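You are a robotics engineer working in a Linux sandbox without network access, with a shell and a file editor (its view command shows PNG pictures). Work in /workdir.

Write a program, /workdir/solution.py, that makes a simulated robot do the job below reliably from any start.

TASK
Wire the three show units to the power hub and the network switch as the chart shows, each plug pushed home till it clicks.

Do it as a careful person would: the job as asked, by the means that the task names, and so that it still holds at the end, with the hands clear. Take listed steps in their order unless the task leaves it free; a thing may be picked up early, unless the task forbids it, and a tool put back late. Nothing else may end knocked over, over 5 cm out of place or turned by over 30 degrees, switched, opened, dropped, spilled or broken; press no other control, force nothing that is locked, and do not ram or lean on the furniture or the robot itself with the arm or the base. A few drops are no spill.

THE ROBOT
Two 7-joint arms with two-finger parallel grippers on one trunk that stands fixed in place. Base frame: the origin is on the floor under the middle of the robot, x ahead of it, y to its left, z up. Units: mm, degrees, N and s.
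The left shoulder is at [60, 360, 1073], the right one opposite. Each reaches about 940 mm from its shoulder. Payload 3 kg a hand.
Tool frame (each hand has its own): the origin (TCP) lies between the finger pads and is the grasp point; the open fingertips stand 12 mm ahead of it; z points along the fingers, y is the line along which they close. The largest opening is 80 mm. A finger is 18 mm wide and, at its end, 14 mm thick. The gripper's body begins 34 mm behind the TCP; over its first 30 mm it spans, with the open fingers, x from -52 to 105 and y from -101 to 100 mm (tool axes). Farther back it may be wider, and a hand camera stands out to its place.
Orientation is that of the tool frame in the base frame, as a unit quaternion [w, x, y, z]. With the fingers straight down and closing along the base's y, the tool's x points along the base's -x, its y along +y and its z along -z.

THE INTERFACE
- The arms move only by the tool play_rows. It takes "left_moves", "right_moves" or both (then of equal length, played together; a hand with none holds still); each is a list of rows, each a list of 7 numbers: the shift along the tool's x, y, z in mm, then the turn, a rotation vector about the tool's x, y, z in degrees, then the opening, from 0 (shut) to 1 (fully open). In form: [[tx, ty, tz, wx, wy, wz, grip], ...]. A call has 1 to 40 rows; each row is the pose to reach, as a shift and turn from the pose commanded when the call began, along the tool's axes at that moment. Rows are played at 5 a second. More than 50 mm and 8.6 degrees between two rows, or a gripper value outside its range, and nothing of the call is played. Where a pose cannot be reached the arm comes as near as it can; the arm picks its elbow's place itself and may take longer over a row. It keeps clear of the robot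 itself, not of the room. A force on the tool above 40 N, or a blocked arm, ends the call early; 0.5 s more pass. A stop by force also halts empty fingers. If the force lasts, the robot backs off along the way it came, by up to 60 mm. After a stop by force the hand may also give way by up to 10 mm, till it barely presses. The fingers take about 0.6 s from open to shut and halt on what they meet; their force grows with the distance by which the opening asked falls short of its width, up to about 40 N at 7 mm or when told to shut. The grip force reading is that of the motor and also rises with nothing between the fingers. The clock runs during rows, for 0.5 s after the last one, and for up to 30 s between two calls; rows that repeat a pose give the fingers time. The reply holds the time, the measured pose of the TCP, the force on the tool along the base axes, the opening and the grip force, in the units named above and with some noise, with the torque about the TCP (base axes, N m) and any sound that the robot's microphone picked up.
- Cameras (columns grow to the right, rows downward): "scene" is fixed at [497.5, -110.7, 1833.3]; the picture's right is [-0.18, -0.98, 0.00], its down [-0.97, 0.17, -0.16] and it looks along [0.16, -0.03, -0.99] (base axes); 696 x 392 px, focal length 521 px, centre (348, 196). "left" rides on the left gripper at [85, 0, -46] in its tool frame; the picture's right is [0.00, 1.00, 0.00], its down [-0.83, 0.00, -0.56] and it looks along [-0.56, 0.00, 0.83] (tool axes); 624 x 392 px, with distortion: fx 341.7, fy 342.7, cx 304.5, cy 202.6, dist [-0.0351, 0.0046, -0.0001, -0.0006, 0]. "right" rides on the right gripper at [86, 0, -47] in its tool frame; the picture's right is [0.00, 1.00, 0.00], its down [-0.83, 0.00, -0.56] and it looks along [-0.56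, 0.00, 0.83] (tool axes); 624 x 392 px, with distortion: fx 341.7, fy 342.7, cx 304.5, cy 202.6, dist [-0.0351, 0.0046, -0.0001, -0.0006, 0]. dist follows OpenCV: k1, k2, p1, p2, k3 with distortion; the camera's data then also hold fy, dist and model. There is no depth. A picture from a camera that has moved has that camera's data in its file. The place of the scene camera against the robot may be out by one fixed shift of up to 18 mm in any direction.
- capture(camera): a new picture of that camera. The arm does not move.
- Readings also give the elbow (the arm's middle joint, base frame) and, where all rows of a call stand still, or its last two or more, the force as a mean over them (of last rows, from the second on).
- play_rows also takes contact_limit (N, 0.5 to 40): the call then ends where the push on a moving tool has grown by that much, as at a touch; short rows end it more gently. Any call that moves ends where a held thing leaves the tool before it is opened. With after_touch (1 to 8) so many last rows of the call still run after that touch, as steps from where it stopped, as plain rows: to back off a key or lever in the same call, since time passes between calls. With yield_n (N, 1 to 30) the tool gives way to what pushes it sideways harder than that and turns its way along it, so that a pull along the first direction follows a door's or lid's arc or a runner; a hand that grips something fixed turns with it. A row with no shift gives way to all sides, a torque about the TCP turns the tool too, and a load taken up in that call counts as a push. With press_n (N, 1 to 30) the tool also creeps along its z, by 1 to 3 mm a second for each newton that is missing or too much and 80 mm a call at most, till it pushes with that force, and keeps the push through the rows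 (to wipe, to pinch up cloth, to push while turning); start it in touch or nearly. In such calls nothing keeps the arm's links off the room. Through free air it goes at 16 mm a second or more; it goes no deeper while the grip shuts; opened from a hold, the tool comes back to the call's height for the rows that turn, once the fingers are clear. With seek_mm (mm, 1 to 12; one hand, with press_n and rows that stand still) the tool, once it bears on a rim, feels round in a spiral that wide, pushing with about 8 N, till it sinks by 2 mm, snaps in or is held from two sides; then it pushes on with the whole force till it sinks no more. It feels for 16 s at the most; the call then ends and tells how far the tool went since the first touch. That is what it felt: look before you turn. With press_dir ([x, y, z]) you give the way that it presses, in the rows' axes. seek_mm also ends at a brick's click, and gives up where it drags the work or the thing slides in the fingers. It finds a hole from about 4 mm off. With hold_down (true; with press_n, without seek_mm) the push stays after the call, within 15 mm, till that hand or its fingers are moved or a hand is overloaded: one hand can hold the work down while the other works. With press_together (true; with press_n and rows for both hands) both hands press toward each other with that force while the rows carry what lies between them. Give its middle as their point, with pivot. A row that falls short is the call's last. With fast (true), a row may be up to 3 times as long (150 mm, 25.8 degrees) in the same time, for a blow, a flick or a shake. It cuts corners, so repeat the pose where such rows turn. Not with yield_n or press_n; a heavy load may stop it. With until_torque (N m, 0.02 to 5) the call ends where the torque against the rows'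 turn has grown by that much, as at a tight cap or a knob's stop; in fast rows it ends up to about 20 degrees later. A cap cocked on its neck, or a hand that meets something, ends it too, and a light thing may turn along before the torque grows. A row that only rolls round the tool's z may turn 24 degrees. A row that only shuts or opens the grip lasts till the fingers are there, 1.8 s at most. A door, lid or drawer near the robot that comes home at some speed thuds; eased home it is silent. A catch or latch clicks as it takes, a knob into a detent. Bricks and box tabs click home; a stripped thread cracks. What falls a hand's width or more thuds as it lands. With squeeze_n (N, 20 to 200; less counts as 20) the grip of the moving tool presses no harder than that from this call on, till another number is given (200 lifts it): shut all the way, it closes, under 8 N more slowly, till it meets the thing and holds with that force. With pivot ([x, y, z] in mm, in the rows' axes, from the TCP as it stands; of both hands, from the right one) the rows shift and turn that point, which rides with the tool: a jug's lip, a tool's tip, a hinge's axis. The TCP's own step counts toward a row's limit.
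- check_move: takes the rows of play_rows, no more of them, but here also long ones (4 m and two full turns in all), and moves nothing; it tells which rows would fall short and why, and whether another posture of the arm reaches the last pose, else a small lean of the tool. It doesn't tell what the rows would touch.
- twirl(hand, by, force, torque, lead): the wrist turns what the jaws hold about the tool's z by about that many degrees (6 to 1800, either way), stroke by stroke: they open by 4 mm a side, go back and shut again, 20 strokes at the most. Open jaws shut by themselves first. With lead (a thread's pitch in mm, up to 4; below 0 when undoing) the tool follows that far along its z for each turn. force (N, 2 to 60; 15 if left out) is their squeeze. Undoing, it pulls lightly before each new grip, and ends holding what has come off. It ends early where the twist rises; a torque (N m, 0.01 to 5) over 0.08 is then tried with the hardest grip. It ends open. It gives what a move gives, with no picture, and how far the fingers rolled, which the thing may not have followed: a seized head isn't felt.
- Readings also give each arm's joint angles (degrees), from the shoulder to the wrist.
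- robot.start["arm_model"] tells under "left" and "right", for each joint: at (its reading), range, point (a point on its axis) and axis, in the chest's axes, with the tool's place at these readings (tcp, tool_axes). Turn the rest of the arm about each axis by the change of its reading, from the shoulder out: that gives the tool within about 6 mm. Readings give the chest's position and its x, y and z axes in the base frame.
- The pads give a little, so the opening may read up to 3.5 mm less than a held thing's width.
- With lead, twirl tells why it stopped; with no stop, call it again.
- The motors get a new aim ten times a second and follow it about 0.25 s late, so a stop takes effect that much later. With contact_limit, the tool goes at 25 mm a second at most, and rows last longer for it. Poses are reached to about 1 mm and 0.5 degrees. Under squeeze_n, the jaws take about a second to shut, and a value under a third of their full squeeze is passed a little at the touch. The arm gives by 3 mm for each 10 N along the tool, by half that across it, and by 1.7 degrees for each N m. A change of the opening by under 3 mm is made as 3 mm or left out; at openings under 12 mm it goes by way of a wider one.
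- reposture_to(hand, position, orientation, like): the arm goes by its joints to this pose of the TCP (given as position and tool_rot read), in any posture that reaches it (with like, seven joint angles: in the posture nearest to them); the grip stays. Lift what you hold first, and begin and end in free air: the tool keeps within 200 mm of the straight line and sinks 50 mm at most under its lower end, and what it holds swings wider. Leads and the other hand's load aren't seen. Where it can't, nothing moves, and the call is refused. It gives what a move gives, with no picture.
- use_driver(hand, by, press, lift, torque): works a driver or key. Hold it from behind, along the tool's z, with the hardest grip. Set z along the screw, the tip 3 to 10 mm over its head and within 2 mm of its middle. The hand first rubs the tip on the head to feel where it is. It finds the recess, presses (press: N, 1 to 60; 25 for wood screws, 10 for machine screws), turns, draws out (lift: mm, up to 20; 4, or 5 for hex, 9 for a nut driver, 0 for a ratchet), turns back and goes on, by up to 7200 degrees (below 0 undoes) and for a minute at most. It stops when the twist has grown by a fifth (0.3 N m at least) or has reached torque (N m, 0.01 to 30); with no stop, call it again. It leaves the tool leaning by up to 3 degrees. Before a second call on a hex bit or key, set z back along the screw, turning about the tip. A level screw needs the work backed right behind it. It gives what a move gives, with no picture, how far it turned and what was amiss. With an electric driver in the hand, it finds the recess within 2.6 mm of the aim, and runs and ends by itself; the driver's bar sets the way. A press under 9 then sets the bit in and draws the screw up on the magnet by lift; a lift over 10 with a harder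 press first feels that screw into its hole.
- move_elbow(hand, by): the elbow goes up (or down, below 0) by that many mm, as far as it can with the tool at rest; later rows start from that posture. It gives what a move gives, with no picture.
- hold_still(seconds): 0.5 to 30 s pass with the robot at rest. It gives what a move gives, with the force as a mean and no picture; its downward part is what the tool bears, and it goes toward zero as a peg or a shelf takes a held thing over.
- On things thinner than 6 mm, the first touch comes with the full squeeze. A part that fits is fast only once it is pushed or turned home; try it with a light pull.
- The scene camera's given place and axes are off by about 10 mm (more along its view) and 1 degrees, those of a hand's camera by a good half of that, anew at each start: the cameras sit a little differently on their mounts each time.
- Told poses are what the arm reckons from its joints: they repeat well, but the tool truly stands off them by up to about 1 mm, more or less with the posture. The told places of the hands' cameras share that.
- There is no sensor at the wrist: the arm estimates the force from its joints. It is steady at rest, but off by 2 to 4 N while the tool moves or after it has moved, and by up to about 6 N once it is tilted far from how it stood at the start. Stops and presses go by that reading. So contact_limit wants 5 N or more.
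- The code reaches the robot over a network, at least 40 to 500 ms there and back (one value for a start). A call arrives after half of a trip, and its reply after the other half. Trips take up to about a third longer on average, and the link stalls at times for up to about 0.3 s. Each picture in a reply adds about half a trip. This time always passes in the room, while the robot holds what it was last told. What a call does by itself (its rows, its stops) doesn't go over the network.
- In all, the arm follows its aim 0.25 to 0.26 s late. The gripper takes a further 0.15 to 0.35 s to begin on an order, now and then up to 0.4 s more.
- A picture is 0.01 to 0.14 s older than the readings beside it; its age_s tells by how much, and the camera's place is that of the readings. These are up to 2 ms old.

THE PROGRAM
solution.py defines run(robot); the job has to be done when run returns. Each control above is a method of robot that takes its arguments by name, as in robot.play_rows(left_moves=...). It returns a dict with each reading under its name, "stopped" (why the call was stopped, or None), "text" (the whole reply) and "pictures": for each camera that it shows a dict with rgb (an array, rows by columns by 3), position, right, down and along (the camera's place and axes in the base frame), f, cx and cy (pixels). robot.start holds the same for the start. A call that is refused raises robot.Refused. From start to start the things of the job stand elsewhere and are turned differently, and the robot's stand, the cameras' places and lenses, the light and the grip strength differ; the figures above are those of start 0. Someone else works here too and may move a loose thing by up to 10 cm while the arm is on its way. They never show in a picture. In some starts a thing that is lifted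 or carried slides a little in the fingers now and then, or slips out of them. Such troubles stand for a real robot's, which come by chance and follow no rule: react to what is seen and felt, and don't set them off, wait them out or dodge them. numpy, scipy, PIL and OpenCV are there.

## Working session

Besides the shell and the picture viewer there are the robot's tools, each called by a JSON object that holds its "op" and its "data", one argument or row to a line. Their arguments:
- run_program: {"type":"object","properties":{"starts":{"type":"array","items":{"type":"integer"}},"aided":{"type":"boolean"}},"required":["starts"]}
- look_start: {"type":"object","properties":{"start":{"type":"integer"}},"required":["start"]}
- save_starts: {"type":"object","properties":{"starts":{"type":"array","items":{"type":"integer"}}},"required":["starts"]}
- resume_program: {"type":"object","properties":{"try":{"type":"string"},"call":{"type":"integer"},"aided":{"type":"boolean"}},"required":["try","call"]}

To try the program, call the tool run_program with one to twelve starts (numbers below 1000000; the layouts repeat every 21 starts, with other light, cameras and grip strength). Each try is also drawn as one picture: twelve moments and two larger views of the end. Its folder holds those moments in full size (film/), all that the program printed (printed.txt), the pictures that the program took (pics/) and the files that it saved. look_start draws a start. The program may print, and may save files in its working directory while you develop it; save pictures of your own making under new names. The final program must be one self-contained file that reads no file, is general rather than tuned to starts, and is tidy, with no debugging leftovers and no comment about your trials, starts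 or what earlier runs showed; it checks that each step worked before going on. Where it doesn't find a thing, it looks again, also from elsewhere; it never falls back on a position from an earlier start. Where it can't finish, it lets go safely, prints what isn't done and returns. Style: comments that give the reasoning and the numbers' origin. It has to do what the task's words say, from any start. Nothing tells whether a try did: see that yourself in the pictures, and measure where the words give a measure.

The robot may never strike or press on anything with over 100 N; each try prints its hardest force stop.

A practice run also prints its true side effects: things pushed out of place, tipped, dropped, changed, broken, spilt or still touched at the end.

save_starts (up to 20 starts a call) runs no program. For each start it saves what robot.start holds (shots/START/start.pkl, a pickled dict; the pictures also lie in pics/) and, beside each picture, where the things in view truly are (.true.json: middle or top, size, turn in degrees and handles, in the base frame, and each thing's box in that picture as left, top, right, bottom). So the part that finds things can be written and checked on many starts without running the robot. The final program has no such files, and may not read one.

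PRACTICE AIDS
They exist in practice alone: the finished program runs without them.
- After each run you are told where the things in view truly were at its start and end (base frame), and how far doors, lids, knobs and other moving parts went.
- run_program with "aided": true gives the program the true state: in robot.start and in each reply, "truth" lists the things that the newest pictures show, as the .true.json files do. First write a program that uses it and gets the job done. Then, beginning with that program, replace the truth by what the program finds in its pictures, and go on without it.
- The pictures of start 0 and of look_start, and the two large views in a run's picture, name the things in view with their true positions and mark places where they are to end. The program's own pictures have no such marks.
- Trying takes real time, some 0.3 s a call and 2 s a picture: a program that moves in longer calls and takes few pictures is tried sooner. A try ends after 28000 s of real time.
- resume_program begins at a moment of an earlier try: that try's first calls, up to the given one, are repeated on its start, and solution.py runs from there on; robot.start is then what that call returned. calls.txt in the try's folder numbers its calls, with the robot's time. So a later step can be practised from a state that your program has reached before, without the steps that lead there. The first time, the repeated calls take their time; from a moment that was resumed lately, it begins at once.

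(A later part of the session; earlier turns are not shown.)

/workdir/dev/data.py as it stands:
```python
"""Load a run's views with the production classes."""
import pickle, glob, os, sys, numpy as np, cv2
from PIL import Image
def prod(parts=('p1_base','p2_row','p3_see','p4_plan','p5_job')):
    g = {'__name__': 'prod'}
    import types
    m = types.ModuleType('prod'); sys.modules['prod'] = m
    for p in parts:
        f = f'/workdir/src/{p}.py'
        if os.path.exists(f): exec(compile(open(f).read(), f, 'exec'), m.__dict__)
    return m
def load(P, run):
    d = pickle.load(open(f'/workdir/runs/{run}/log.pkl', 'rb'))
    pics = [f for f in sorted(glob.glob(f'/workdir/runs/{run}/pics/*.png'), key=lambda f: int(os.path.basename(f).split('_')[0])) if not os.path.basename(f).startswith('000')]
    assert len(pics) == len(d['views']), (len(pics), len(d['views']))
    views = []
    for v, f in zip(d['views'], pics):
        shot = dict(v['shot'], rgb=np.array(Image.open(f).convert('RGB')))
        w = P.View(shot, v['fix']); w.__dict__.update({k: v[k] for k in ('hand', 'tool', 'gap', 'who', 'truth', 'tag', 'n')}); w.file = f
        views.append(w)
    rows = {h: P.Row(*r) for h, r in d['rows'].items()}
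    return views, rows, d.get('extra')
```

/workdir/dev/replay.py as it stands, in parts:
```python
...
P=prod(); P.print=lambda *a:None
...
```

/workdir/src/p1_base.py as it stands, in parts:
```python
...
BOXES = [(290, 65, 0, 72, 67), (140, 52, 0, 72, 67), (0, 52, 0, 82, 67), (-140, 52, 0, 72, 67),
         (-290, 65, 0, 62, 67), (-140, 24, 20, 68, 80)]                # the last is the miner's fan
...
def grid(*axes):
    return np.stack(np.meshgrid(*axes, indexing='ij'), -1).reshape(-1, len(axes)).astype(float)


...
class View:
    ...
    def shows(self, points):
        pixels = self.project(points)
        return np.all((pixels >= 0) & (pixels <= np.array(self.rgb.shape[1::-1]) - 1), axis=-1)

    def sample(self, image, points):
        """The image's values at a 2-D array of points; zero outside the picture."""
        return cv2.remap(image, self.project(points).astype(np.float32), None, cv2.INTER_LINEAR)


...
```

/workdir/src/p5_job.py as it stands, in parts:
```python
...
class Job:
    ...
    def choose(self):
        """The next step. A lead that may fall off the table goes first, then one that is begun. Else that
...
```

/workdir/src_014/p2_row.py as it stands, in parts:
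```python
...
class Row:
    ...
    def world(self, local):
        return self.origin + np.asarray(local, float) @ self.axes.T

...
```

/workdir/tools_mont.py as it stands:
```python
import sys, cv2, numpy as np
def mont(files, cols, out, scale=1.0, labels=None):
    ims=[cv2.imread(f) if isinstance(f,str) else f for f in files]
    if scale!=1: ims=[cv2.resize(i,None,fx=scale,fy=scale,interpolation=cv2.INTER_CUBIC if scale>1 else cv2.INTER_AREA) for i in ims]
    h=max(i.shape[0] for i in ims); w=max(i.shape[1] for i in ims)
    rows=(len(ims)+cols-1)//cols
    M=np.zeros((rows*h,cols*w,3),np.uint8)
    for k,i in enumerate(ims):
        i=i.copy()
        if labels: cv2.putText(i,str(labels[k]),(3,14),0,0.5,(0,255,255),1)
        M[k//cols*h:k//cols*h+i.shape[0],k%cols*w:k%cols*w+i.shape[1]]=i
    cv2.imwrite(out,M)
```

{"op": "run_program", "data": {
  "starts": [114,111,116,100,103,106,110,119,118,120,125,122]
}}

```text
start 114: the program ran to its end; ended at 1003 s after 538 calls; force stops 0; side effects: none; picture: runs/015_start114/film.png
truly, at the start (base frame, mm): red power lead middle [763.0, 249.0, 743.0]; red power plug middle [767.0, 427.0, 745.0], turned -1.0 degrees; red power plug middle [758.0, 71.0, 745.0], turned 179.0 degrees; blue network lead middle [739.0, -229.0, 770.0]; blue network plug middle [661.0, -385.0, 747.0], turned 159.0 degrees; blue network plug middle [837.0, -88.0, 810.0], turned -39.0 degrees; white power lead middle [642.0, 177.0, 743.0]; white power plug middle [648.0, -7.0, 745.0], turned -167.0 degrees; white power plug middle [667.0, 361.0, 745.0], turned -11.0 degrees; yellow network lead middle [704.0, 43.0, 743.0]; yellow network plug middle [746.0, 297.0, 746.0], turned -9.0 degrees; yellow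 network plug middle [662.0, -211.0, 746.0], turned 170.0 degrees; black power lead middle [634.0, -107.0, 743.0]; black power plug middle [607.0, 184.0, 745.0], turned 23.0 degrees; black power plug middle [631.0, -402.0, 745.0], turned -177.0 degrees; green network lead middle [620.0, -125.0, 745.0]
truly, at the end (base frame, mm): red power lead middle [697.0, 232.0, 757.0]; red power plug middle [788.0, 290.0, 774.0], turned -90.0 degrees; red power plug middle [788.0, 164.0, 774.0], turned -90.0 degrees; blue network lead middle [709.0, -253.0, 754.0]; blue network plug middle [790.0, -330.0, 775.0], turned -90.0 degrees; blue network plug middle [790.0, -164.0, 775.0], turned -90.0 degrees; white power lead middle [707.0, 138.0, 762.0]; white power plug middle [788.0, 24.0, 774.0], turned -90.0 degrees; white power plug middle [788.0, 250.0, 774.0], turned -90.0 degrees; yellow network lead middle [695.0, -67.0, 755.0]; yellow network plug middle [789.0, 116.0, 775.0], turned -90.0 degrees; yellow network plug middle [789.0, -250.0, 775.0], turned -90.0 degrees; black power lead middle [689.0, 106.0, 756.0]; black power plug middle [788.0, 330.0, 774.0], turned -90.0 degrees; black power plug middle [788.0, -116.0, 774.0], turned -90.0 degrees; green network lead middle [703.0, -156.0, 758.0]

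start 111: the program ran to its end; ended at 846 s after 451 calls; force stops 0; side effects: none; picture: runs/015_start111/film.png
truly, at the start (base frame, mm): red power lead middle [741.0, 295.0, 743.0]; red power plug middle [726.0, 472.0, 745.0], turned 5.0 degrees; red power plug middle [756.0, 118.0, 745.0], turned -175.0 degrees; blue network lead middle [616.0, -182.0, 744.0]; blue network plug middle [663.0, -355.0, 746.0], turned -166.0 degrees; blue network plug middle [579.0, -7.0, 747.0], turned 7.0 degrees; white power lead middle [662.0, 252.0, 743.0]; white power plug middle [655.0, 67.0, 745.0], turned 173.0 degrees; white power plug middle [646.0, 437.0, 745.0], turned 8.0 degrees; yellow network lead middle [734.0, -4.0, 745.0]; yellow network plug middle [696.0, 251.0, 747.0], turned 98.0 degrees; yellow network plug middle [775.0, -259.0, 747.0], turned 118.0 degrees; black power lead middle [599.0, 51.0, 742.0]; black power plug middle [591.0, 346.0, 745.0], turned 4.0 degrees; black power plug middle [571.0, -240.0, 745.0], turned 171.0 degrees; green network lead middle [760.0, -203.0, 744.0]
truly, at the end (base frame, mm): red power lead middle [721.0, 238.0, 766.0]; red power plug middle [788.0, 340.0, 774.0], turned -90.0 degrees; red power plug middle [788.0, 213.0, 774.0], turned -88.0 degrees; blue network lead middle [701.0, -194.0, 762.0]; blue network plug middle [790.0, -280.0, 775.0], turned -90.0 degrees; blue network plug middle [790.0, -114.0, 775.0], turned -90.0 degrees; white power lead middle [707.0, 190.0, 762.0]; white power plug middle [788.0, 74.0, 774.0], turned -90.0 degrees; white power plug middle [788.0, 300.0, 774.0], turned -90.0 degrees; yellow network lead middle [696.0, -13.0, 756.0]; yellow network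 plug middle [790.0, 166.0, 775.0], turned -90.0 degrees; yellow network plug middle [790.0, -200.0, 775.0], turned -90.0 degrees; black power lead middle [688.0, 157.0, 753.0]; black power plug middle [788.0, 380.0, 774.0], turned -90.0 degrees; black power plug middle [788.0, -66.0, 774.0], turned -90.0 degrees; green network lead middle [704.0, -107.0, 757.0]

start 116: the program ran to its end; ended at 739 s after 375 calls; force stops 1, the hardest at 40 N; side effects: none; picture: runs/015_start116/film.png
truly, at the start (base frame, mm): red power lead middle [764.0, 319.0, 743.0]; red power plug middle [795.0, 494.0, 745.0], turned -10.0 degrees; red power plug middle [733.0, 144.0, 745.0], turned 170.0 degrees; blue network lead middle [605.0, -151.0, 743.0]; blue network plug middle [612.0, -331.0, 746.0], turned -178.0 degrees; blue network plug middle [600.0, 28.0, 746.0], turned 2.0 degrees; white power lead middle [640.0, 267.0, 743.0]; white power plug middle [581.0, 92.0, 745.0], turned 154.0 degrees; white power plug middle [674.0, 449.0, 745.0], turned -7.0 degrees; yellow network lead middle [664.0, -12.0, 743.0]; yellow network plug middle [659.0, 245.0, 746.0], turned 1.0 degrees; yellow network plug middle [669.0, -270.0, 746.0], turned -179.0 degrees; black power lead middle [611.0, 182.0, 742.0]; black power plug middle [626.0, 475.0, 745.0], turned -6.0 degrees; black power plug middle [641.0, -111.0, 745.0], turned -167.0 degrees; green network lead middle [729.0, -166.0, 743.0]
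truly, at the end (base frame, mm): red power lead middle [705.0, 251.0, 763.0]; red power plug middle [788.0, 340.0, 774.0], turned -90.0 degrees; red power plug middle [788.0, 214.0, 774.0], turned -90.0 degrees; blue network lead middle [701.0, -193.0, 763.0]; blue network plug middle [790.0, -280.0, 775.0], turned -90.0 degrees; blue network plug middle [790.0, -114.0, 775.0], turned -90.0 degrees; white power lead middle [708.0, 193.0, 762.0]; white power plug middle [788.0, 74.0, 774.0], turned -90.0 degrees; white power plug middle [788.0, 300.0, 774.0], turned -90.0 degrees; yellow network lead middle [695.0, -17.0, 755.0]; yellow network plug middle [790.0, 166.0, 775.0], turned -90.0 degrees; yellow network plug middle [789.0, -200.0, 775.0], turned -90.0 degrees; black power lead middle [689.0, 156.0, 753.0]; black power plug middle [788.0, 380.0, 774.0], turned -90.0 degrees; black power plug middle [788.0, -66.0, 774.0], turned -90.0 degrees; green network lead middle [704.0, -106.0, 757.0]

start 100: the program ran to its end; ended at 751 s after 374 calls; force stops 1, the hardest at 40 N; side effects: none; picture: runs/015_start100/film.png
truly, at the start (base frame, mm): red power lead middle [761.0, 303.0, 743.0]; red power plug middle [792.0, 478.0, 745.0], turned -10.0 degrees; red power plug middle [730.0, 128.0, 745.0], turned 170.0 degrees; blue network lead middle [665.0, -152.0, 743.0]; blue network plug middle [625.0, -327.0, 746.0], turned 168.0 degrees; blue network plug middle [695.0, 25.0, 746.0], turned -6.0 degrees; white power lead middle [631.0, 169.0, 743.0]; white power plug middle [602.0, -14.0, 745.0], turned 171.0 degrees; white power plug middle [660.0, 352.0, 745.0], turned -9.0 degrees; yellow network lead middle [656.0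, -7.0, 744.0]; yellow network plug middle [664.0, 249.0, 746.0], turned -7.0 degrees; yellow network plug middle [673.0, -264.0, 747.0], turned -173.0 degrees; black power lead middle [597.0, 114.0, 742.0]; black power plug middle [577.0, 409.0, 745.0], turned 4.0 degrees; black power plug middle [619.0, -181.0, 745.0], turned -176.0 degrees; green network lead middle [757.0, -200.0, 743.0]
truly, at the end (base frame, mm): red power lead middle [697.0, 281.0, 757.0]; red power plug middle [788.0, 340.0, 774.0], turned -90.0 degrees; red power plug middle [788.0, 214.0, 774.0], turned -90.0 degrees; blue network lead middle [702.0, -193.0, 759.0]; blue network plug middle [790.0, -280.0, 775.0], turned -90.0 degrees; blue network plug middle [790.0, -114.0, 775.0], turned -90.0 degrees; white power lead middle [706.0, 188.0, 763.0]; white power plug middle [788.0, 74.0, 774.0], turned -90.0 degrees; white power plug middle [788.0, 300.0, 774.0], turned -89.0 degrees; yellow network lead middle [695.0, -16.0, 756.0]; yellow network plug middle [790.0, 166.0, 775.0], turned -90.0 degrees; yellow network plug middle [790.0, -200.0, 775.0], turned -90.0 degrees; black power lead middle [688.0, 159.0, 755.0]; black power plug middle [788.0, 380.0, 774.0], turned -90.0 degrees; black power plug middle [788.0, -66.0, 774.0], turned -90.0 degrees; green network lead middle [704.0, -106.0, 757.0]

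start 103: the program ran to its end; ended at 804 s after 371 calls; force stops 0; side effects: none; picture: runs/015_start103/film.png
truly, at the start (base frame, mm): red power lead middle [741.0, 255.0, 743.0]; red power plug middle [749.0, 433.0, 745.0], turned -2.0 degrees; red power plug middle [734.0, 78.0, 745.0], turned 178.0 degrees; blue network lead middle [669.0, -182.0, 745.0]; blue network plug middle [647.0, -360.0, 746.0], turned 176.0 degrees; blue network plug middle [713.0, -9.0, 747.0], turned -18.0 degrees; white power lead middle [610.0, 204.0, 743.0]; white power plug middle [571.0, 22.0, 745.0], turned 168.0 degrees; white power plug middle [650.0, 385.0, 745.0], turned -11.0 degrees; yellow network lead middle [676.0, -153.0, 743.0]; yellow network plug middle [673.0, 103.0, 746.0], turned -6.0 degrees; yellow network plug middle [681.0, -409.0, 746.0], turned -179.0 degrees; black power lead middle [610.0, 16.0, 743.0]; black power plug middle [594.0, 308.0, 745.0], turned 19.0 degrees; black power plug middle [593.0, -279.0, 745.0], turned 177.0 degrees; green network lead middle [759.0, -211.0, 743.0]
truly, at the end (base frame, mm): red power lead middle [699.0, 242.0, 758.0]; red power plug middle [788.0, 290.0, 774.0], turned -90.0 degrees; red power plug middle [788.0, 164.0, 774.0], turned -87.0 degrees; blue network lead middle [702.0, -244.0, 759.0]; blue network plug middle [790.0, -330.0, 775.0], turned -90.0 degrees; blue network plug middle [790.0, -164.0, 775.0], turned -90.0 degrees; white power lead middle [706.0, 138.0, 762.0]; white power plug middle [788.0, 24.0, 774.0], turned -90.0 degrees; white power plug middle [788.0, 250.0, 773.0], turned -90.0 degrees; yellow network lead middle [695.0, -67.0, 756.0]; yellow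 network plug middle [790.0, 116.0, 775.0], turned -90.0 degrees; yellow network plug middle [789.0, -250.0, 775.0], turned -90.0 degrees; black power lead middle [688.0, 110.0, 756.0]; black power plug middle [788.0, 330.0, 774.0], turned -90.0 degrees; black power plug middle [788.0, -116.0, 774.0], turned -90.0 degrees; green network lead middle [704.0, -156.0, 757.0]

start 106: the program ran to its end; ended at 1632 s after 790 calls; force stops 0; side effects: none; picture: runs/015_start106/film.png
truly, at the start (base frame, mm): red power lead middle [716.0, 273.0, 744.0]; red power plug middle [639.0, 432.0, 745.0], turned 29.0 degrees; red power plug middle [750.0, 103.0, 745.0], turned 178.0 degrees; blue network lead middle [616.0, -217.0, 744.0]; blue network plug middle [714.0, -365.0, 746.0], turned -137.0 degrees; blue network plug middle [562.0, -48.0, 747.0], turned 9.0 degrees; white power lead middle [698.0, 242.0, 743.0]; white power plug middle [697.0, 57.0, 745.0], turned -171.0 degrees; white power plug middle [703.0, 427.0, 745.0], turned 6.0 degrees; yellow network lead middle [626.0, 41.0, 745.0]; yellow network plug middle [569.0, 290.0, 746.0], turned 11.0 degrees; yellow network plug middle [735.0, -189.0, 747.0], turned -139.0 degrees; black power lead middle [593.0, 14.0, 742.0]; black power plug middle [629.0, 307.0, 745.0], turned -7.0 degrees; black power plug middle [556.0, -279.0, 745.0], turned 173.0 degrees; green network lead middle [657.0, -213.0, 744.0]
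truly, at the end (base frame, mm): red power lead middle [709.0, 198.0, 757.0]; red power plug middle [788.0, 290.0, 774.0], turned -90.0 degrees; red power plug middle [788.0, 164.0, 774.0], turned -90.0 degrees; blue network lead middle [704.0, -262.0, 766.0]; blue network plug middle [790.0, -330.0, 775.0], turned -90.0 degrees; blue network plug middle [790.0, -164.0, 775.0], turned -90.0 degrees; white power lead middle [712.0, 135.0, 757.0]; white power plug middle [788.0, 250.0, 774.0], turned -89.0 degrees; yellow network lead middle [696.0, -66.0, 754.0]; yellow network plug middle [789.0, 116.0, 775.0], turned -89.0 degrees; yellow network plug middle [789.0, -250.0, 775.0], turned -90.0 degrees; black power lead middle [694.0, 88.0, 755.0]; black power plug middle [788.0, 330.0, 774.0], turned -90.0 degrees; black power plug middle [788.0, -116.0, 774.0], turned -90.0 degrees; green network lead middle [726.0, -168.0, 764.0]; green network plug middle [790.0, -24.0, 775.0], turned -90.0 degrees

start 110: the program ran to its end; ended at 868 s after 447 calls; force stops 0; side effects: none; picture: runs/015_start110/film.png
truly, at the start (base frame, mm): red power lead middle [706.0, 279.0, 743.0]; red power plug middle [730.0, 456.0, 745.0], turned -8.0 degrees; red power plug middle [682.0, 103.0, 745.0], turned 172.0 degrees; blue network lead middle [678.0, -263.0, 743.0]; blue network plug middle [635.0, -436.0, 746.0], turned 161.0 degrees; blue network plug middle [700.0, -85.0, 746.0], turned -3.0 degrees; white power lead middle [589.0, 156.0, 744.0]; white power plug middle [607.0, -28.0, 746.0], turned -173.0 degrees; white power plug middle [573.0, 341.0, 745.0], turned 4.0 degrees; yellow network lead middle [658.0, 31.0, 743.0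]; yellow network plug middle [671.0, 288.0, 746.0], turned -3.0 degrees; yellow network plug middle [645.0, -227.0, 746.0], turned 177.0 degrees; black power lead middle [593.0, -21.0, 742.0]; black power plug middle [628.0, 273.0, 745.0], turned -5.0 degrees; black power plug middle [560.0, -315.0, 745.0], turned 174.0 degrees; green network lead middle [760.0, -163.0, 743.0]
truly, at the end (base frame, mm): red power lead middle [697.0, 232.0, 758.0]; red power plug middle [788.0, 290.0, 774.0], turned -90.0 degrees; red power plug middle [788.0, 164.0, 774.0], turned -90.0 degrees; blue network lead middle [702.0, -243.0, 759.0]; blue network plug middle [790.0, -330.0, 775.0], turned -90.0 degrees; blue network plug middle [789.0, -164.0, 775.0], turned -90.0 degrees; white power lead middle [706.0, 139.0, 763.0]; white power plug middle [788.0, 24.0, 773.0], turned -89.0 degrees; white power plug middle [788.0, 250.0, 774.0], turned -90.0 degrees; yellow network lead middle [695.0, -67.0, 756.0]; yellow network plug middle [790.0, 116.0, 775.0], turned -90.0 degrees; yellow network plug middle [790.0, -250.0, 775.0], turned -90.0 degrees; black power lead middle [688.0, 107.0, 756.0]; black power plug middle [788.0, 330.0, 774.0], turned -89.0 degrees; black power plug middle [788.0, -116.0, 774.0], turned -90.0 degrees; green network lead middle [704.0, -155.0, 757.0]

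start 119: the program ran to its end; ended at 747 s after 419 calls; force stops 0; side effects: none; picture: runs/015_start119/film.png
truly, at the start (base frame, mm): red power lead middle [730.0, 256.0, 743.0]; red power plug middle [728.0, 434.0, 745.0], turned 1.0 degrees; red power plug middle [732.0, 79.0, 745.0], turned -179.0 degrees; blue network lead middle [690.0, -256.0, 743.0]; blue network plug middle [685.0, -435.0, 746.0], turned 178.0 degrees; blue network plug middle [695.0, -77.0, 746.0], turned -2.0 degrees; white power lead middle [684.0, 219.0, 743.0]; white power plug middle [674.0, 34.0, 745.0], turned 177.0 degrees; white power plug middle [694.0, 405.0, 745.0], turned -3.0 degrees; yellow network lead middle [654.0, -90.0, 743.0]; yellow network plug middle [664.0, 167.0, 746.0], turned -2.0 degrees; yellow network plug middle [643.0, -347.0, 746.0], turned 178.0 degrees; black power lead middle [600.0, 30.0, 742.0]; black power plug middle [629.0, 324.0, 745.0], turned -6.0 degrees; black power plug middle [571.0, -265.0, 745.0], turned 174.0 degrees; green network lead middle [744.0, -264.0, 743.0]
truly, at the end (base frame, mm): red power lead middle [705.0, 201.0, 761.0]; red power plug middle [788.0, 290.0, 774.0], turned -90.0 degrees; red power plug middle [788.0, 164.0, 774.0], turned -90.0 degrees; blue network lead middle [702.0, -244.0, 759.0]; blue network plug middle [790.0, -330.0, 775.0], turned -90.0 degrees; blue network plug middle [790.0, -164.0, 775.0], turned -90.0 degrees; white power lead middle [709.0, 144.0, 758.0]; white power plug middle [788.0, 24.0, 774.0], turned -90.0 degrees; white power plug middle [788.0, 250.0, 774.0], turned -90.0 degrees; yellow network lead middle [695.0, -67.0, 757.0]; yellow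 network plug middle [789.0, 116.0, 775.0], turned -90.0 degrees; yellow network plug middle [790.0, -250.0, 775.0], turned -90.0 degrees; black power lead middle [690.0, 107.0, 753.0]; black power plug middle [788.0, 330.0, 774.0], turned -90.0 degrees; black power plug middle [788.0, -116.0, 774.0], turned -90.0 degrees; green network lead middle [704.0, -156.0, 757.0]

start 118: the program ran to its end; ended at 1055 s after 490 calls; force stops 1, the hardest at 40 N; side effects: none; picture: runs/015_start118/film.png
truly, at the start (base frame, mm): red power lead middle [763.0, 291.0, 743.0]; red power plug middle [768.0, 469.0, 745.0], turned -2.0 degrees; red power plug middle [757.0, 114.0, 745.0], turned 178.0 degrees; blue network lead middle [590.0, -83.0, 744.0]; blue network plug middle [585.0, -262.0, 746.0], turned 178.0 degrees; blue network plug middle [601.0, 96.0, 747.0], turned -6.0 degrees; white power lead middle [694.0, 311.0, 743.0]; white power plug middle [703.0, 126.0, 745.0], turned -177.0 degrees; white power plug middle [685.0, 497.0, 745.0], turned 3.0 degrees; yellow network lead middle [701.0, -17.0, 743.0]; yellow network plug middle [674.0, 235.0, 746.0], turned -2.0 degrees; yellow network plug middle [759.0, -266.0, 746.0], turned -170.0 degrees; black power lead middle [601.0, -17.0, 742.0]; black power plug middle [572.0, 278.0, 745.0], turned 6.0 degrees; black power plug middle [629.0, -311.0, 745.0], turned -174.0 degrees; green network lead middle [691.0, -156.0, 744.0]
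truly, at the end (base frame, mm): red power lead middle [697.0, 282.0, 757.0]; red power plug middle [788.0, 340.0, 774.0], turned -90.0 degrees; red power plug middle [788.0, 214.0, 774.0], turned -90.0 degrees; blue network lead middle [701.0, -192.0, 762.0]; blue network plug middle [790.0, -280.0, 775.0], turned -90.0 degrees; blue network plug middle [790.0, -114.0, 775.0], turned -90.0 degrees; white power lead middle [707.0, 190.0, 759.0]; white power plug middle [788.0, 74.0, 774.0], turned -90.0 degrees; white power plug middle [788.0, 300.0, 774.0], turned -90.0 degrees; yellow network lead middle [695.0, -17.0, 756.0]; yellow network plug middle [790.0, 166.0, 775.0], turned -90.0 degrees; yellow network plug middle [789.0, -200.0, 775.0], turned -90.0 degrees; black power lead middle [689.0, 151.0, 755.0]; black power plug middle [788.0, 380.0, 774.0], turned -90.0 degrees; black power plug middle [788.0, -66.0, 774.0], turned -90.0 degrees; green network lead middle [703.0, -103.0, 757.0]

start 120: the program ran to its end; ended at 841 s after 484 calls; force stops 1, the hardest at 40 N; side effects: none; picture: runs/015_start120/film.png
truly, at the start (base frame, mm): red power lead middle [746.0, 302.0, 743.0]; red power plug middle [746.0, 480.0, 745.0], turned 0.0 degrees; red power plug middle [746.0, 124.0, 745.0], turned 180.0 degrees; blue network lead middle [580.0, -136.0, 743.0]; blue network plug middle [594.0, -315.0, 746.0], turned -175.0 degrees; blue network plug middle [567.0, 43.0, 746.0], turned 4.0 degrees; white power lead middle [703.0, 209.0, 743.0]; white power plug middle [673.0, 25.0, 745.0], turned 169.0 degrees; white power plug middle [725.0, 393.0, 745.0], turned -6.0 degrees; yellow network lead middle [659.0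, -11.0, 743.0]; yellow network plug middle [666.0, 247.0, 746.0], turned -2.0 degrees; yellow network plug middle [651.0, -268.0, 746.0], turned 178.0 degrees; black power lead middle [594.0, 80.0, 742.0]; black power plug middle [593.0, 376.0, 745.0], turned 0.0 degrees; black power plug middle [595.0, -215.0, 745.0], turned -178.0 degrees; green network lead middle [681.0, -216.0, 743.0]
truly, at the end (base frame, mm): red power lead middle [701.0, 242.0, 758.0]; red power plug middle [788.0, 290.0, 774.0], turned -90.0 degrees; red power plug middle [788.0, 164.0, 774.0], turned -90.0 degrees; blue network lead middle [701.0, -244.0, 763.0]; blue network plug middle [790.0, -330.0, 775.0], turned -90.0 degrees; blue network plug middle [790.0, -164.0, 775.0], turned -90.0 degrees; white power lead middle [708.0, 139.0, 757.0]; white power plug middle [788.0, 24.0, 774.0], turned -90.0 degrees; white power plug middle [788.0, 250.0, 774.0], turned -90.0 degrees; yellow network lead middle [695.0, -67.0, 755.0]; yellow network plug middle [790.0, 116.0, 775.0], turned -90.0 degrees; yellow network plug middle [790.0, -250.0, 775.0], turned -90.0 degrees; black power lead middle [688.0, 107.0, 756.0]; black power plug middle [788.0, 330.0, 774.0], turned -90.0 degrees; black power plug middle [788.0, -116.0, 774.0], turned -91.0 degrees; green network lead middle [704.0, -156.0, 757.0]

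start 125: the program ran to its end; ended at 1084 s after 586 calls; force stops 2, the hardest at 40 N; side effects: none; picture: runs/015_start125/film.png
truly, at the start (base frame, mm): red power lead middle [753.0, 133.0, 743.0]; red power plug middle [765.0, 310.0, 745.0], turned -1.0 degrees; red power plug middle [735.0, -44.0, 745.0], turned 175.0 degrees; blue network lead middle [602.0, -211.0, 743.0]; blue network plug middle [623.0, -389.0, 746.0], turned -173.0 degrees; blue network plug middle [581.0, -32.0, 746.0], turned 7.0 degrees; white power lead middle [725.0, 186.0, 743.0]; white power plug middle [690.0, 3.0, 745.0], turned 168.0 degrees; white power plug middle [748.0, 370.0, 745.0], turned -6.0 degrees; yellow network lead middle [662.0, -198.0, 743.0]; yellow network plug middle [664.0, 59.0, 746.0], turned -1.0 degrees; yellow network plug middle [660.0, -456.0, 746.0], turned 179.0 degrees; black power lead middle [706.0, -17.0, 742.0]; black power plug middle [656.0, 274.0, 745.0], turned 10.0 degrees; black power plug middle [756.0, -309.0, 745.0], turned -170.0 degrees; green network lead middle [728.0, -336.0, 743.0]
truly, at the end (base frame, mm): red power lead middle [697.0, 124.0, 757.0]; red power plug middle [788.0, 190.0, 774.0], turned -90.0 degrees; red power plug middle [788.0, 64.0, 774.0], turned -90.0 degrees; blue network lead middle [701.0, -344.0, 763.0]; blue network plug middle [790.0, -430.0, 775.0], turned -90.0 degrees; blue network plug middle [790.0, -264.0, 775.0], turned -90.0 degrees; white power lead middle [708.0, 40.0, 761.0]; white power plug middle [788.0, -76.0, 774.0], turned -90.0 degrees; white power plug middle [788.0, 150.0, 774.0], turned -90.0 degrees; yellow network lead middle [694.0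, -167.0, 756.0]; yellow network plug middle [789.0, 16.0, 775.0], turned -90.0 degrees; yellow network plug middle [789.0, -350.0, 775.0], turned -90.0 degrees; black power lead middle [694.0, 4.0, 751.0]; black power plug middle [788.0, 230.0, 773.0], turned -90.0 degrees; black power plug middle [788.0, -216.0, 774.0], turned -91.0 degrees; green network lead middle [705.0, -255.0, 757.0]

start 122: the program ran to its end; ended at 950 s after 476 calls; force stops 1, the hardest at 40 N; side effects: none; picture: runs/015_start122/film.png
truly, at the start (base frame, mm): red power lead middle [728.0, 298.0, 743.0]; red power plug middle [740.0, 475.0, 745.0], turned -1.0 degrees; red power plug middle [700.0, 123.0, 745.0], turned 166.0 degrees; blue network lead middle [773.0, -253.0, 743.0]; blue network plug middle [777.0, -432.0, 746.0], turned -177.0 degrees; blue network plug middle [785.0, -74.0, 746.0], turned -8.0 degrees; white power lead middle [630.0, 236.0, 743.0]; white power plug middle [607.0, 51.0, 745.0], turned 173.0 degrees; white power plug middle [654.0, 420.0, 745.0], turned -7.0 degrees; yellow network lead middle [766.0, 92.0, 744.0]; yellow network plug middle [792.0, 348.0, 747.0], turned -5.0 degrees; yellow network plug middle [756.0, -165.0, 748.0], turned -177.0 degrees; black power lead middle [656.0, 150.0, 742.0]; black power plug middle [696.0, 443.0, 745.0], turned -8.0 degrees; black power plug middle [616.0, -143.0, 745.0], turned 172.0 degrees; green network lead middle [666.0, -226.0, 743.0]
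truly, at the end (base frame, mm): red power lead middle [697.0, 232.0, 758.0]; red power plug middle [788.0, 290.0, 774.0], turned -90.0 degrees; red power plug middle [788.0, 164.0, 774.0], turned -90.0 degrees; blue network lead middle [702.0, -244.0, 758.0]; blue network plug middle [790.0, -330.0, 775.0], turned -90.0 degrees; blue network plug middle [790.0, -164.0, 775.0], turned -90.0 degrees; white power lead middle [707.0, 138.0, 762.0]; white power plug middle [788.0, 24.0, 774.0], turned -90.0 degrees; white power plug middle [788.0, 250.0, 774.0], turned -90.0 degrees; yellow network lead middle [694.0, -67.0, 756.0]; yellow network plug middle [790.0, 116.0, 775.0], turned -90.0 degrees; yellow network plug middle [790.0, -250.0, 775.0], turned -90.0 degrees; black power lead middle [690.0, 105.0, 753.0]; black power plug middle [788.0, 330.0, 774.0], turned -90.0 degrees; black power plug middle [788.0, -116.0, 774.0], turned -90.0 degrees; green network lead middle [704.0, -156.0, 760.0]
```

```bash
cd /workdir; for r in runs/015_*; do echo $r $(grep -E "Stopped|All twelve" $r/log.txt | cut -c1-150) steps $(grep -c "] step" $r/log.txt) unseated $(grep -c unseated $r/log.txt) thud $(grep -c thud $r/log.txt) lost $(grep -c "left the tool" $r/log.txt); done; python3 dev/steps.py 015_start106 | cut -c1-200; cat dev/t11.py
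```

```text
runs/015_start100 ## [367 t=741] All twelve plugs clicked and were seen home. steps 13 unseated 0 thud 0 lost 0
runs/015_start103 ## [364 t=793] All twelve plugs clicked and were seen home. steps 13 unseated 0 thud 0 lost 1
runs/015_start106 ## [783 t=1619] All twelve plugs clicked and were seen home. steps 24 unseated 2 thud 0 lost 1
runs/015_start110 ## [440 t=858] All twelve plugs clicked and were seen home. steps 15 unseated 0 thud 0 lost 0
runs/015_start111 ## [444 t=837] All twelve plugs clicked and were seen home. steps 15 unseated 0 thud 0 lost 0
runs/015_start114 ## [531 t=992] All twelve plugs clicked and were seen home. steps 17 unseated 0 thud 0 lost 0
runs/015_start116 ## [368 t=729] All twelve plugs clicked and were seen home. steps 13 unseated 0 thud 0 lost 0
runs/015_start118 ## [483 t=1042] All twelve plugs clicked and were seen home. steps 18 unseated 0 thud 0 lost 0
runs/015_start119 ## [412 t=738] All twelve plugs clicked and were seen home. steps 15 unseated 0 thud 0 lost 0
runs/015_start120 ## [477 t=833] All twelve plugs clicked and were seen home. steps 18 unseated 0 thud 0 lost 0
runs/015_start122 ## [469 t=941] All twelve plugs clicked and were seen home. steps 17 unseated 0 thud 0 lost 0
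runs/015_start125 ## [579 t=1073] All twelve plugs clicked and were seen home. steps 20 unseated 1 thud 0 lost 1
== 015_start106
  43 L red[639 430 745] h119 m0.80 -> hub 12 V DRAG | z743.7 t-0.1 r0 m0.87 | p10 r-0 w10.2 q3.1 D c0.2 gap8.9 draw_out SNAP
  67 L red[637 94 745] h-61 m0.80 -> server power | z744.4 t-1.0 r0 m0.86 | p9 r0 w10.2 q4.0 D c0.0 gap8.9 SNAP
  91 L white[696 57 745] h-83 m0.87 -> node power | z745.1 t0.8 r0 m0.68 | p11 r0 w10.2 q4.3 D c0.2 gap8.9 SNAP
 115 L white[687 321 745] h81 m0.86 -> hub 19 V | z745.3 t-1.1 r0 m0.75 | p9 r0 w10.2 q4.9 D c0.0 gap8.9 SNAP
 139 R green[681 -5 745] h84 m0.62 -> node network ASIDE | z746.3 t-0.2 r3 m0.79 | p10 r0 w14.0 q4.4 D c0.1 gap12.9 lay_down
 162 L yellow[570 273 745] h100 m0.65 -> server network | z744.7 t-0.4 r0 m0.72 | p10 r-0 w14.0 q4.1 D c0.0 gap12.9 SNAP
 185 R yellow[646 -250 745] h-84 m0.44 -> switch 1 | z748.9 t2.0 r22 m0.64 | p6 r0 w14.0 q2.9 D c1.7 gap13.3 SNAP
 208 R black[557 -277 745] h-97 m0.81 -> miner power | z744.9 t-0.0 r0 m0.67 | p4 r0 w10.2 q3.8 D c0.2 gap8.9 touch:push_home SNAP
 232 L black[631 323 745] h81 m0.71 -> hub 5 V | z744.4 t0.6 r0 m0.83 | p11 r-0 w10.2 q3.6 D c0.0 gap8.9 SNAP
 255 R green[667 -39 745] h103 m0.38 -> node network | z746.9 t-3.4 r4 m0.70 | p-8 r4 w4.4 q1.0 move c13.4 gap3.3 lay_down POP:lay_down
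[298 t=644] unseated hub 5 V
[298 t=644] unseated miner power
 310 R green[662 -39 745] h97 m0.72 -> node network | z746.2 t1.4 r-2 m0.72 | p11 r0 w14.0 q-0.6 D c2.2 gap13.3 nosnap SNAP
 341 R green[648 -353 745] h-87 m0.70 -> switch 2 | z745.2 t-0.2 r2 m0.79 | p10 r-0 w14.0 q3.2 D c0.2 gap13.3 SNAP
 371 L blue[735 94 745] h65 m0.31 -> miner network | z746.1 t-0.2 r91 m0.79 | p4 r-11 w11.5 q-2.7 move c16.7 gap10.0 turn_over
 400 R blue[661 156 745] h113 m0.64 -> miner network ASIDE | z752.9 t-5.6 r-29 m0.83 | p4 r-16 w14.0 q5.0 D c0.6 gap13.3 lay_down
 430 R blue[669 -166 745] h-115 m0.86 -> switch 3 | z746.6 t-1.6 r-9 m0.74 | p2 r4 w14.0 q1.9 D c4.0 gap12.9 SNAP
 460 R blue[696 -46 745] h70 m0.63 -> miner network | z746.0 t-1.7 r2 m0.71 | p2 r-14 w14.0 q-0.2 move c16.2 gap12.9 lay_down
 490 R blue[653 -87 745] h97 m0.84 -> miner network | z746.1 t-0.9 r-3 m0.83 | p3 r-8 w14.0 q2.3 D c2.7 gap12.9 LOST:pick
 517 R blue[657 -87 745] h93 m0.65 -> miner network | z748.6 t-3.4 r-16 m0.81 | p15 r-0 w0.0 q0.0 rake c0.2 rake
 546 R blue[658 -78 745] h90 m0.77 -> miner network | z746.6 t-0.7 r-5 m0.82 | p15 r-0 w0.0 q0.0 rake c0.2 rake
 575 R blue[654 -71 745] h90 m0.78 -> miner network | z746.4 t-1.0 r2 m0.81 | p-0 r-8 w4.4 q3.4 move c13.2 gap3.3 lay_down
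 609 R blue[657 -81 745] h91 m0.77 -> miner network | z746.9 t-0.9 r-6 m0.81 | p3 r-8 w14.0 q3.1 D c2.5 gap12.9 SNAP
 639 R black[604 -189 745] h-90 m0.72 -> miner power DRAG | z744.9 t0.3 r0 m0.68 | p4 r-0 w10.2 q3.7 D c0.2 gap8.9 draw_out touch:draw_out lay_down POP:lay_down press_again nosnap nosnap nosnap nosnap
 721 R black[601 -485 745] h-89 m0.65 -> miner power | z744.6 t0.9 r0 m0.76 | p5 r0 w10.2 q3.4 D c0.3 gap8.9 SNAP
 745 L black[637 119 745] h21 m0.73 -> hub 5 V | z744.3 t1.2 r0 m0.81 | p11 r-0 w10.2 q3.4 D c0.0 gap8.9 SNAP
[783 t=1619] All twelve plugs clicked and were seen home.
[790 t=1631] END real 1768 cpu 108
from replay import *
from tools_mont import mont
ims=[]
for run in sys.argv[1:]:
    views,rows,_=load(P,run); O=views[-4:]
    xs=np.arange(10,-230,-1.1); ys=np.arange(400,-400,-1.1); cells=P.grid(xs,ys,[3]).reshape(len(xs),len(ys),3); pts=rows['left'].world(cells)
    best=np.argmin([np.where(v.shows(pts),np.linalg.norm(pts-v.origin,axis=-1),1e5) for v in O],axis=0)
    im=np.choose(best[...,None],[v.sample(v.rgb,pts) for v in O])[...,::-1].copy()
    for l,c in zip(P.LEADS,[(0,0,255),(255,255,255),(0,0,0),(0,255,255),(0,255,0),(255,0,0)]):
        for x,y in P.final_loop(l)[::2]: cv2.circle(im,(int((400-y)/1.1),int((10-x)/1.1)),1,c,-1)
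    ims.append(im)
mont(ims,2,'/workdir/v/a.png',1,sys.argv[1:])
```

```bash
cd /workdir/dev; cat > ends.py <<'EOF'
"""End state from each run's last picture_table (4 views), rectified at socket height."""
from replay import *
from tools_mont import mont
ims=[]
for run in sys.argv[1:]:
    views,rows,_=load(P,run); O=[v for v in views if v.who=='look_closely'][-10:]
    xs=np.arange(12,-75,-0.55); ys=np.arange(355,-355,-0.55); cells=P.grid(xs,ys,[34]).reshape(len(xs),len(ys),3); pts=rows['left'].world(cells)
    O=O[0::2]
    best=np.argmin([np.where(v.shows(pts),abs(cells[...,1]-P.BOXES[i][0]),1e5) for i,v in enumerate(O)],axis=0)
    im=np.choose(best[...,None],[v.sample(v.rgb,pts) for v in O])[...,::-1].copy()
    ims.append(im)
mont(ims,1,'/workdir/v/a.png',1,sys.argv[1:])
EOF
python3 ends.py $(cd ../runs; ls -d 015_*)
```

```text
(no output)
```

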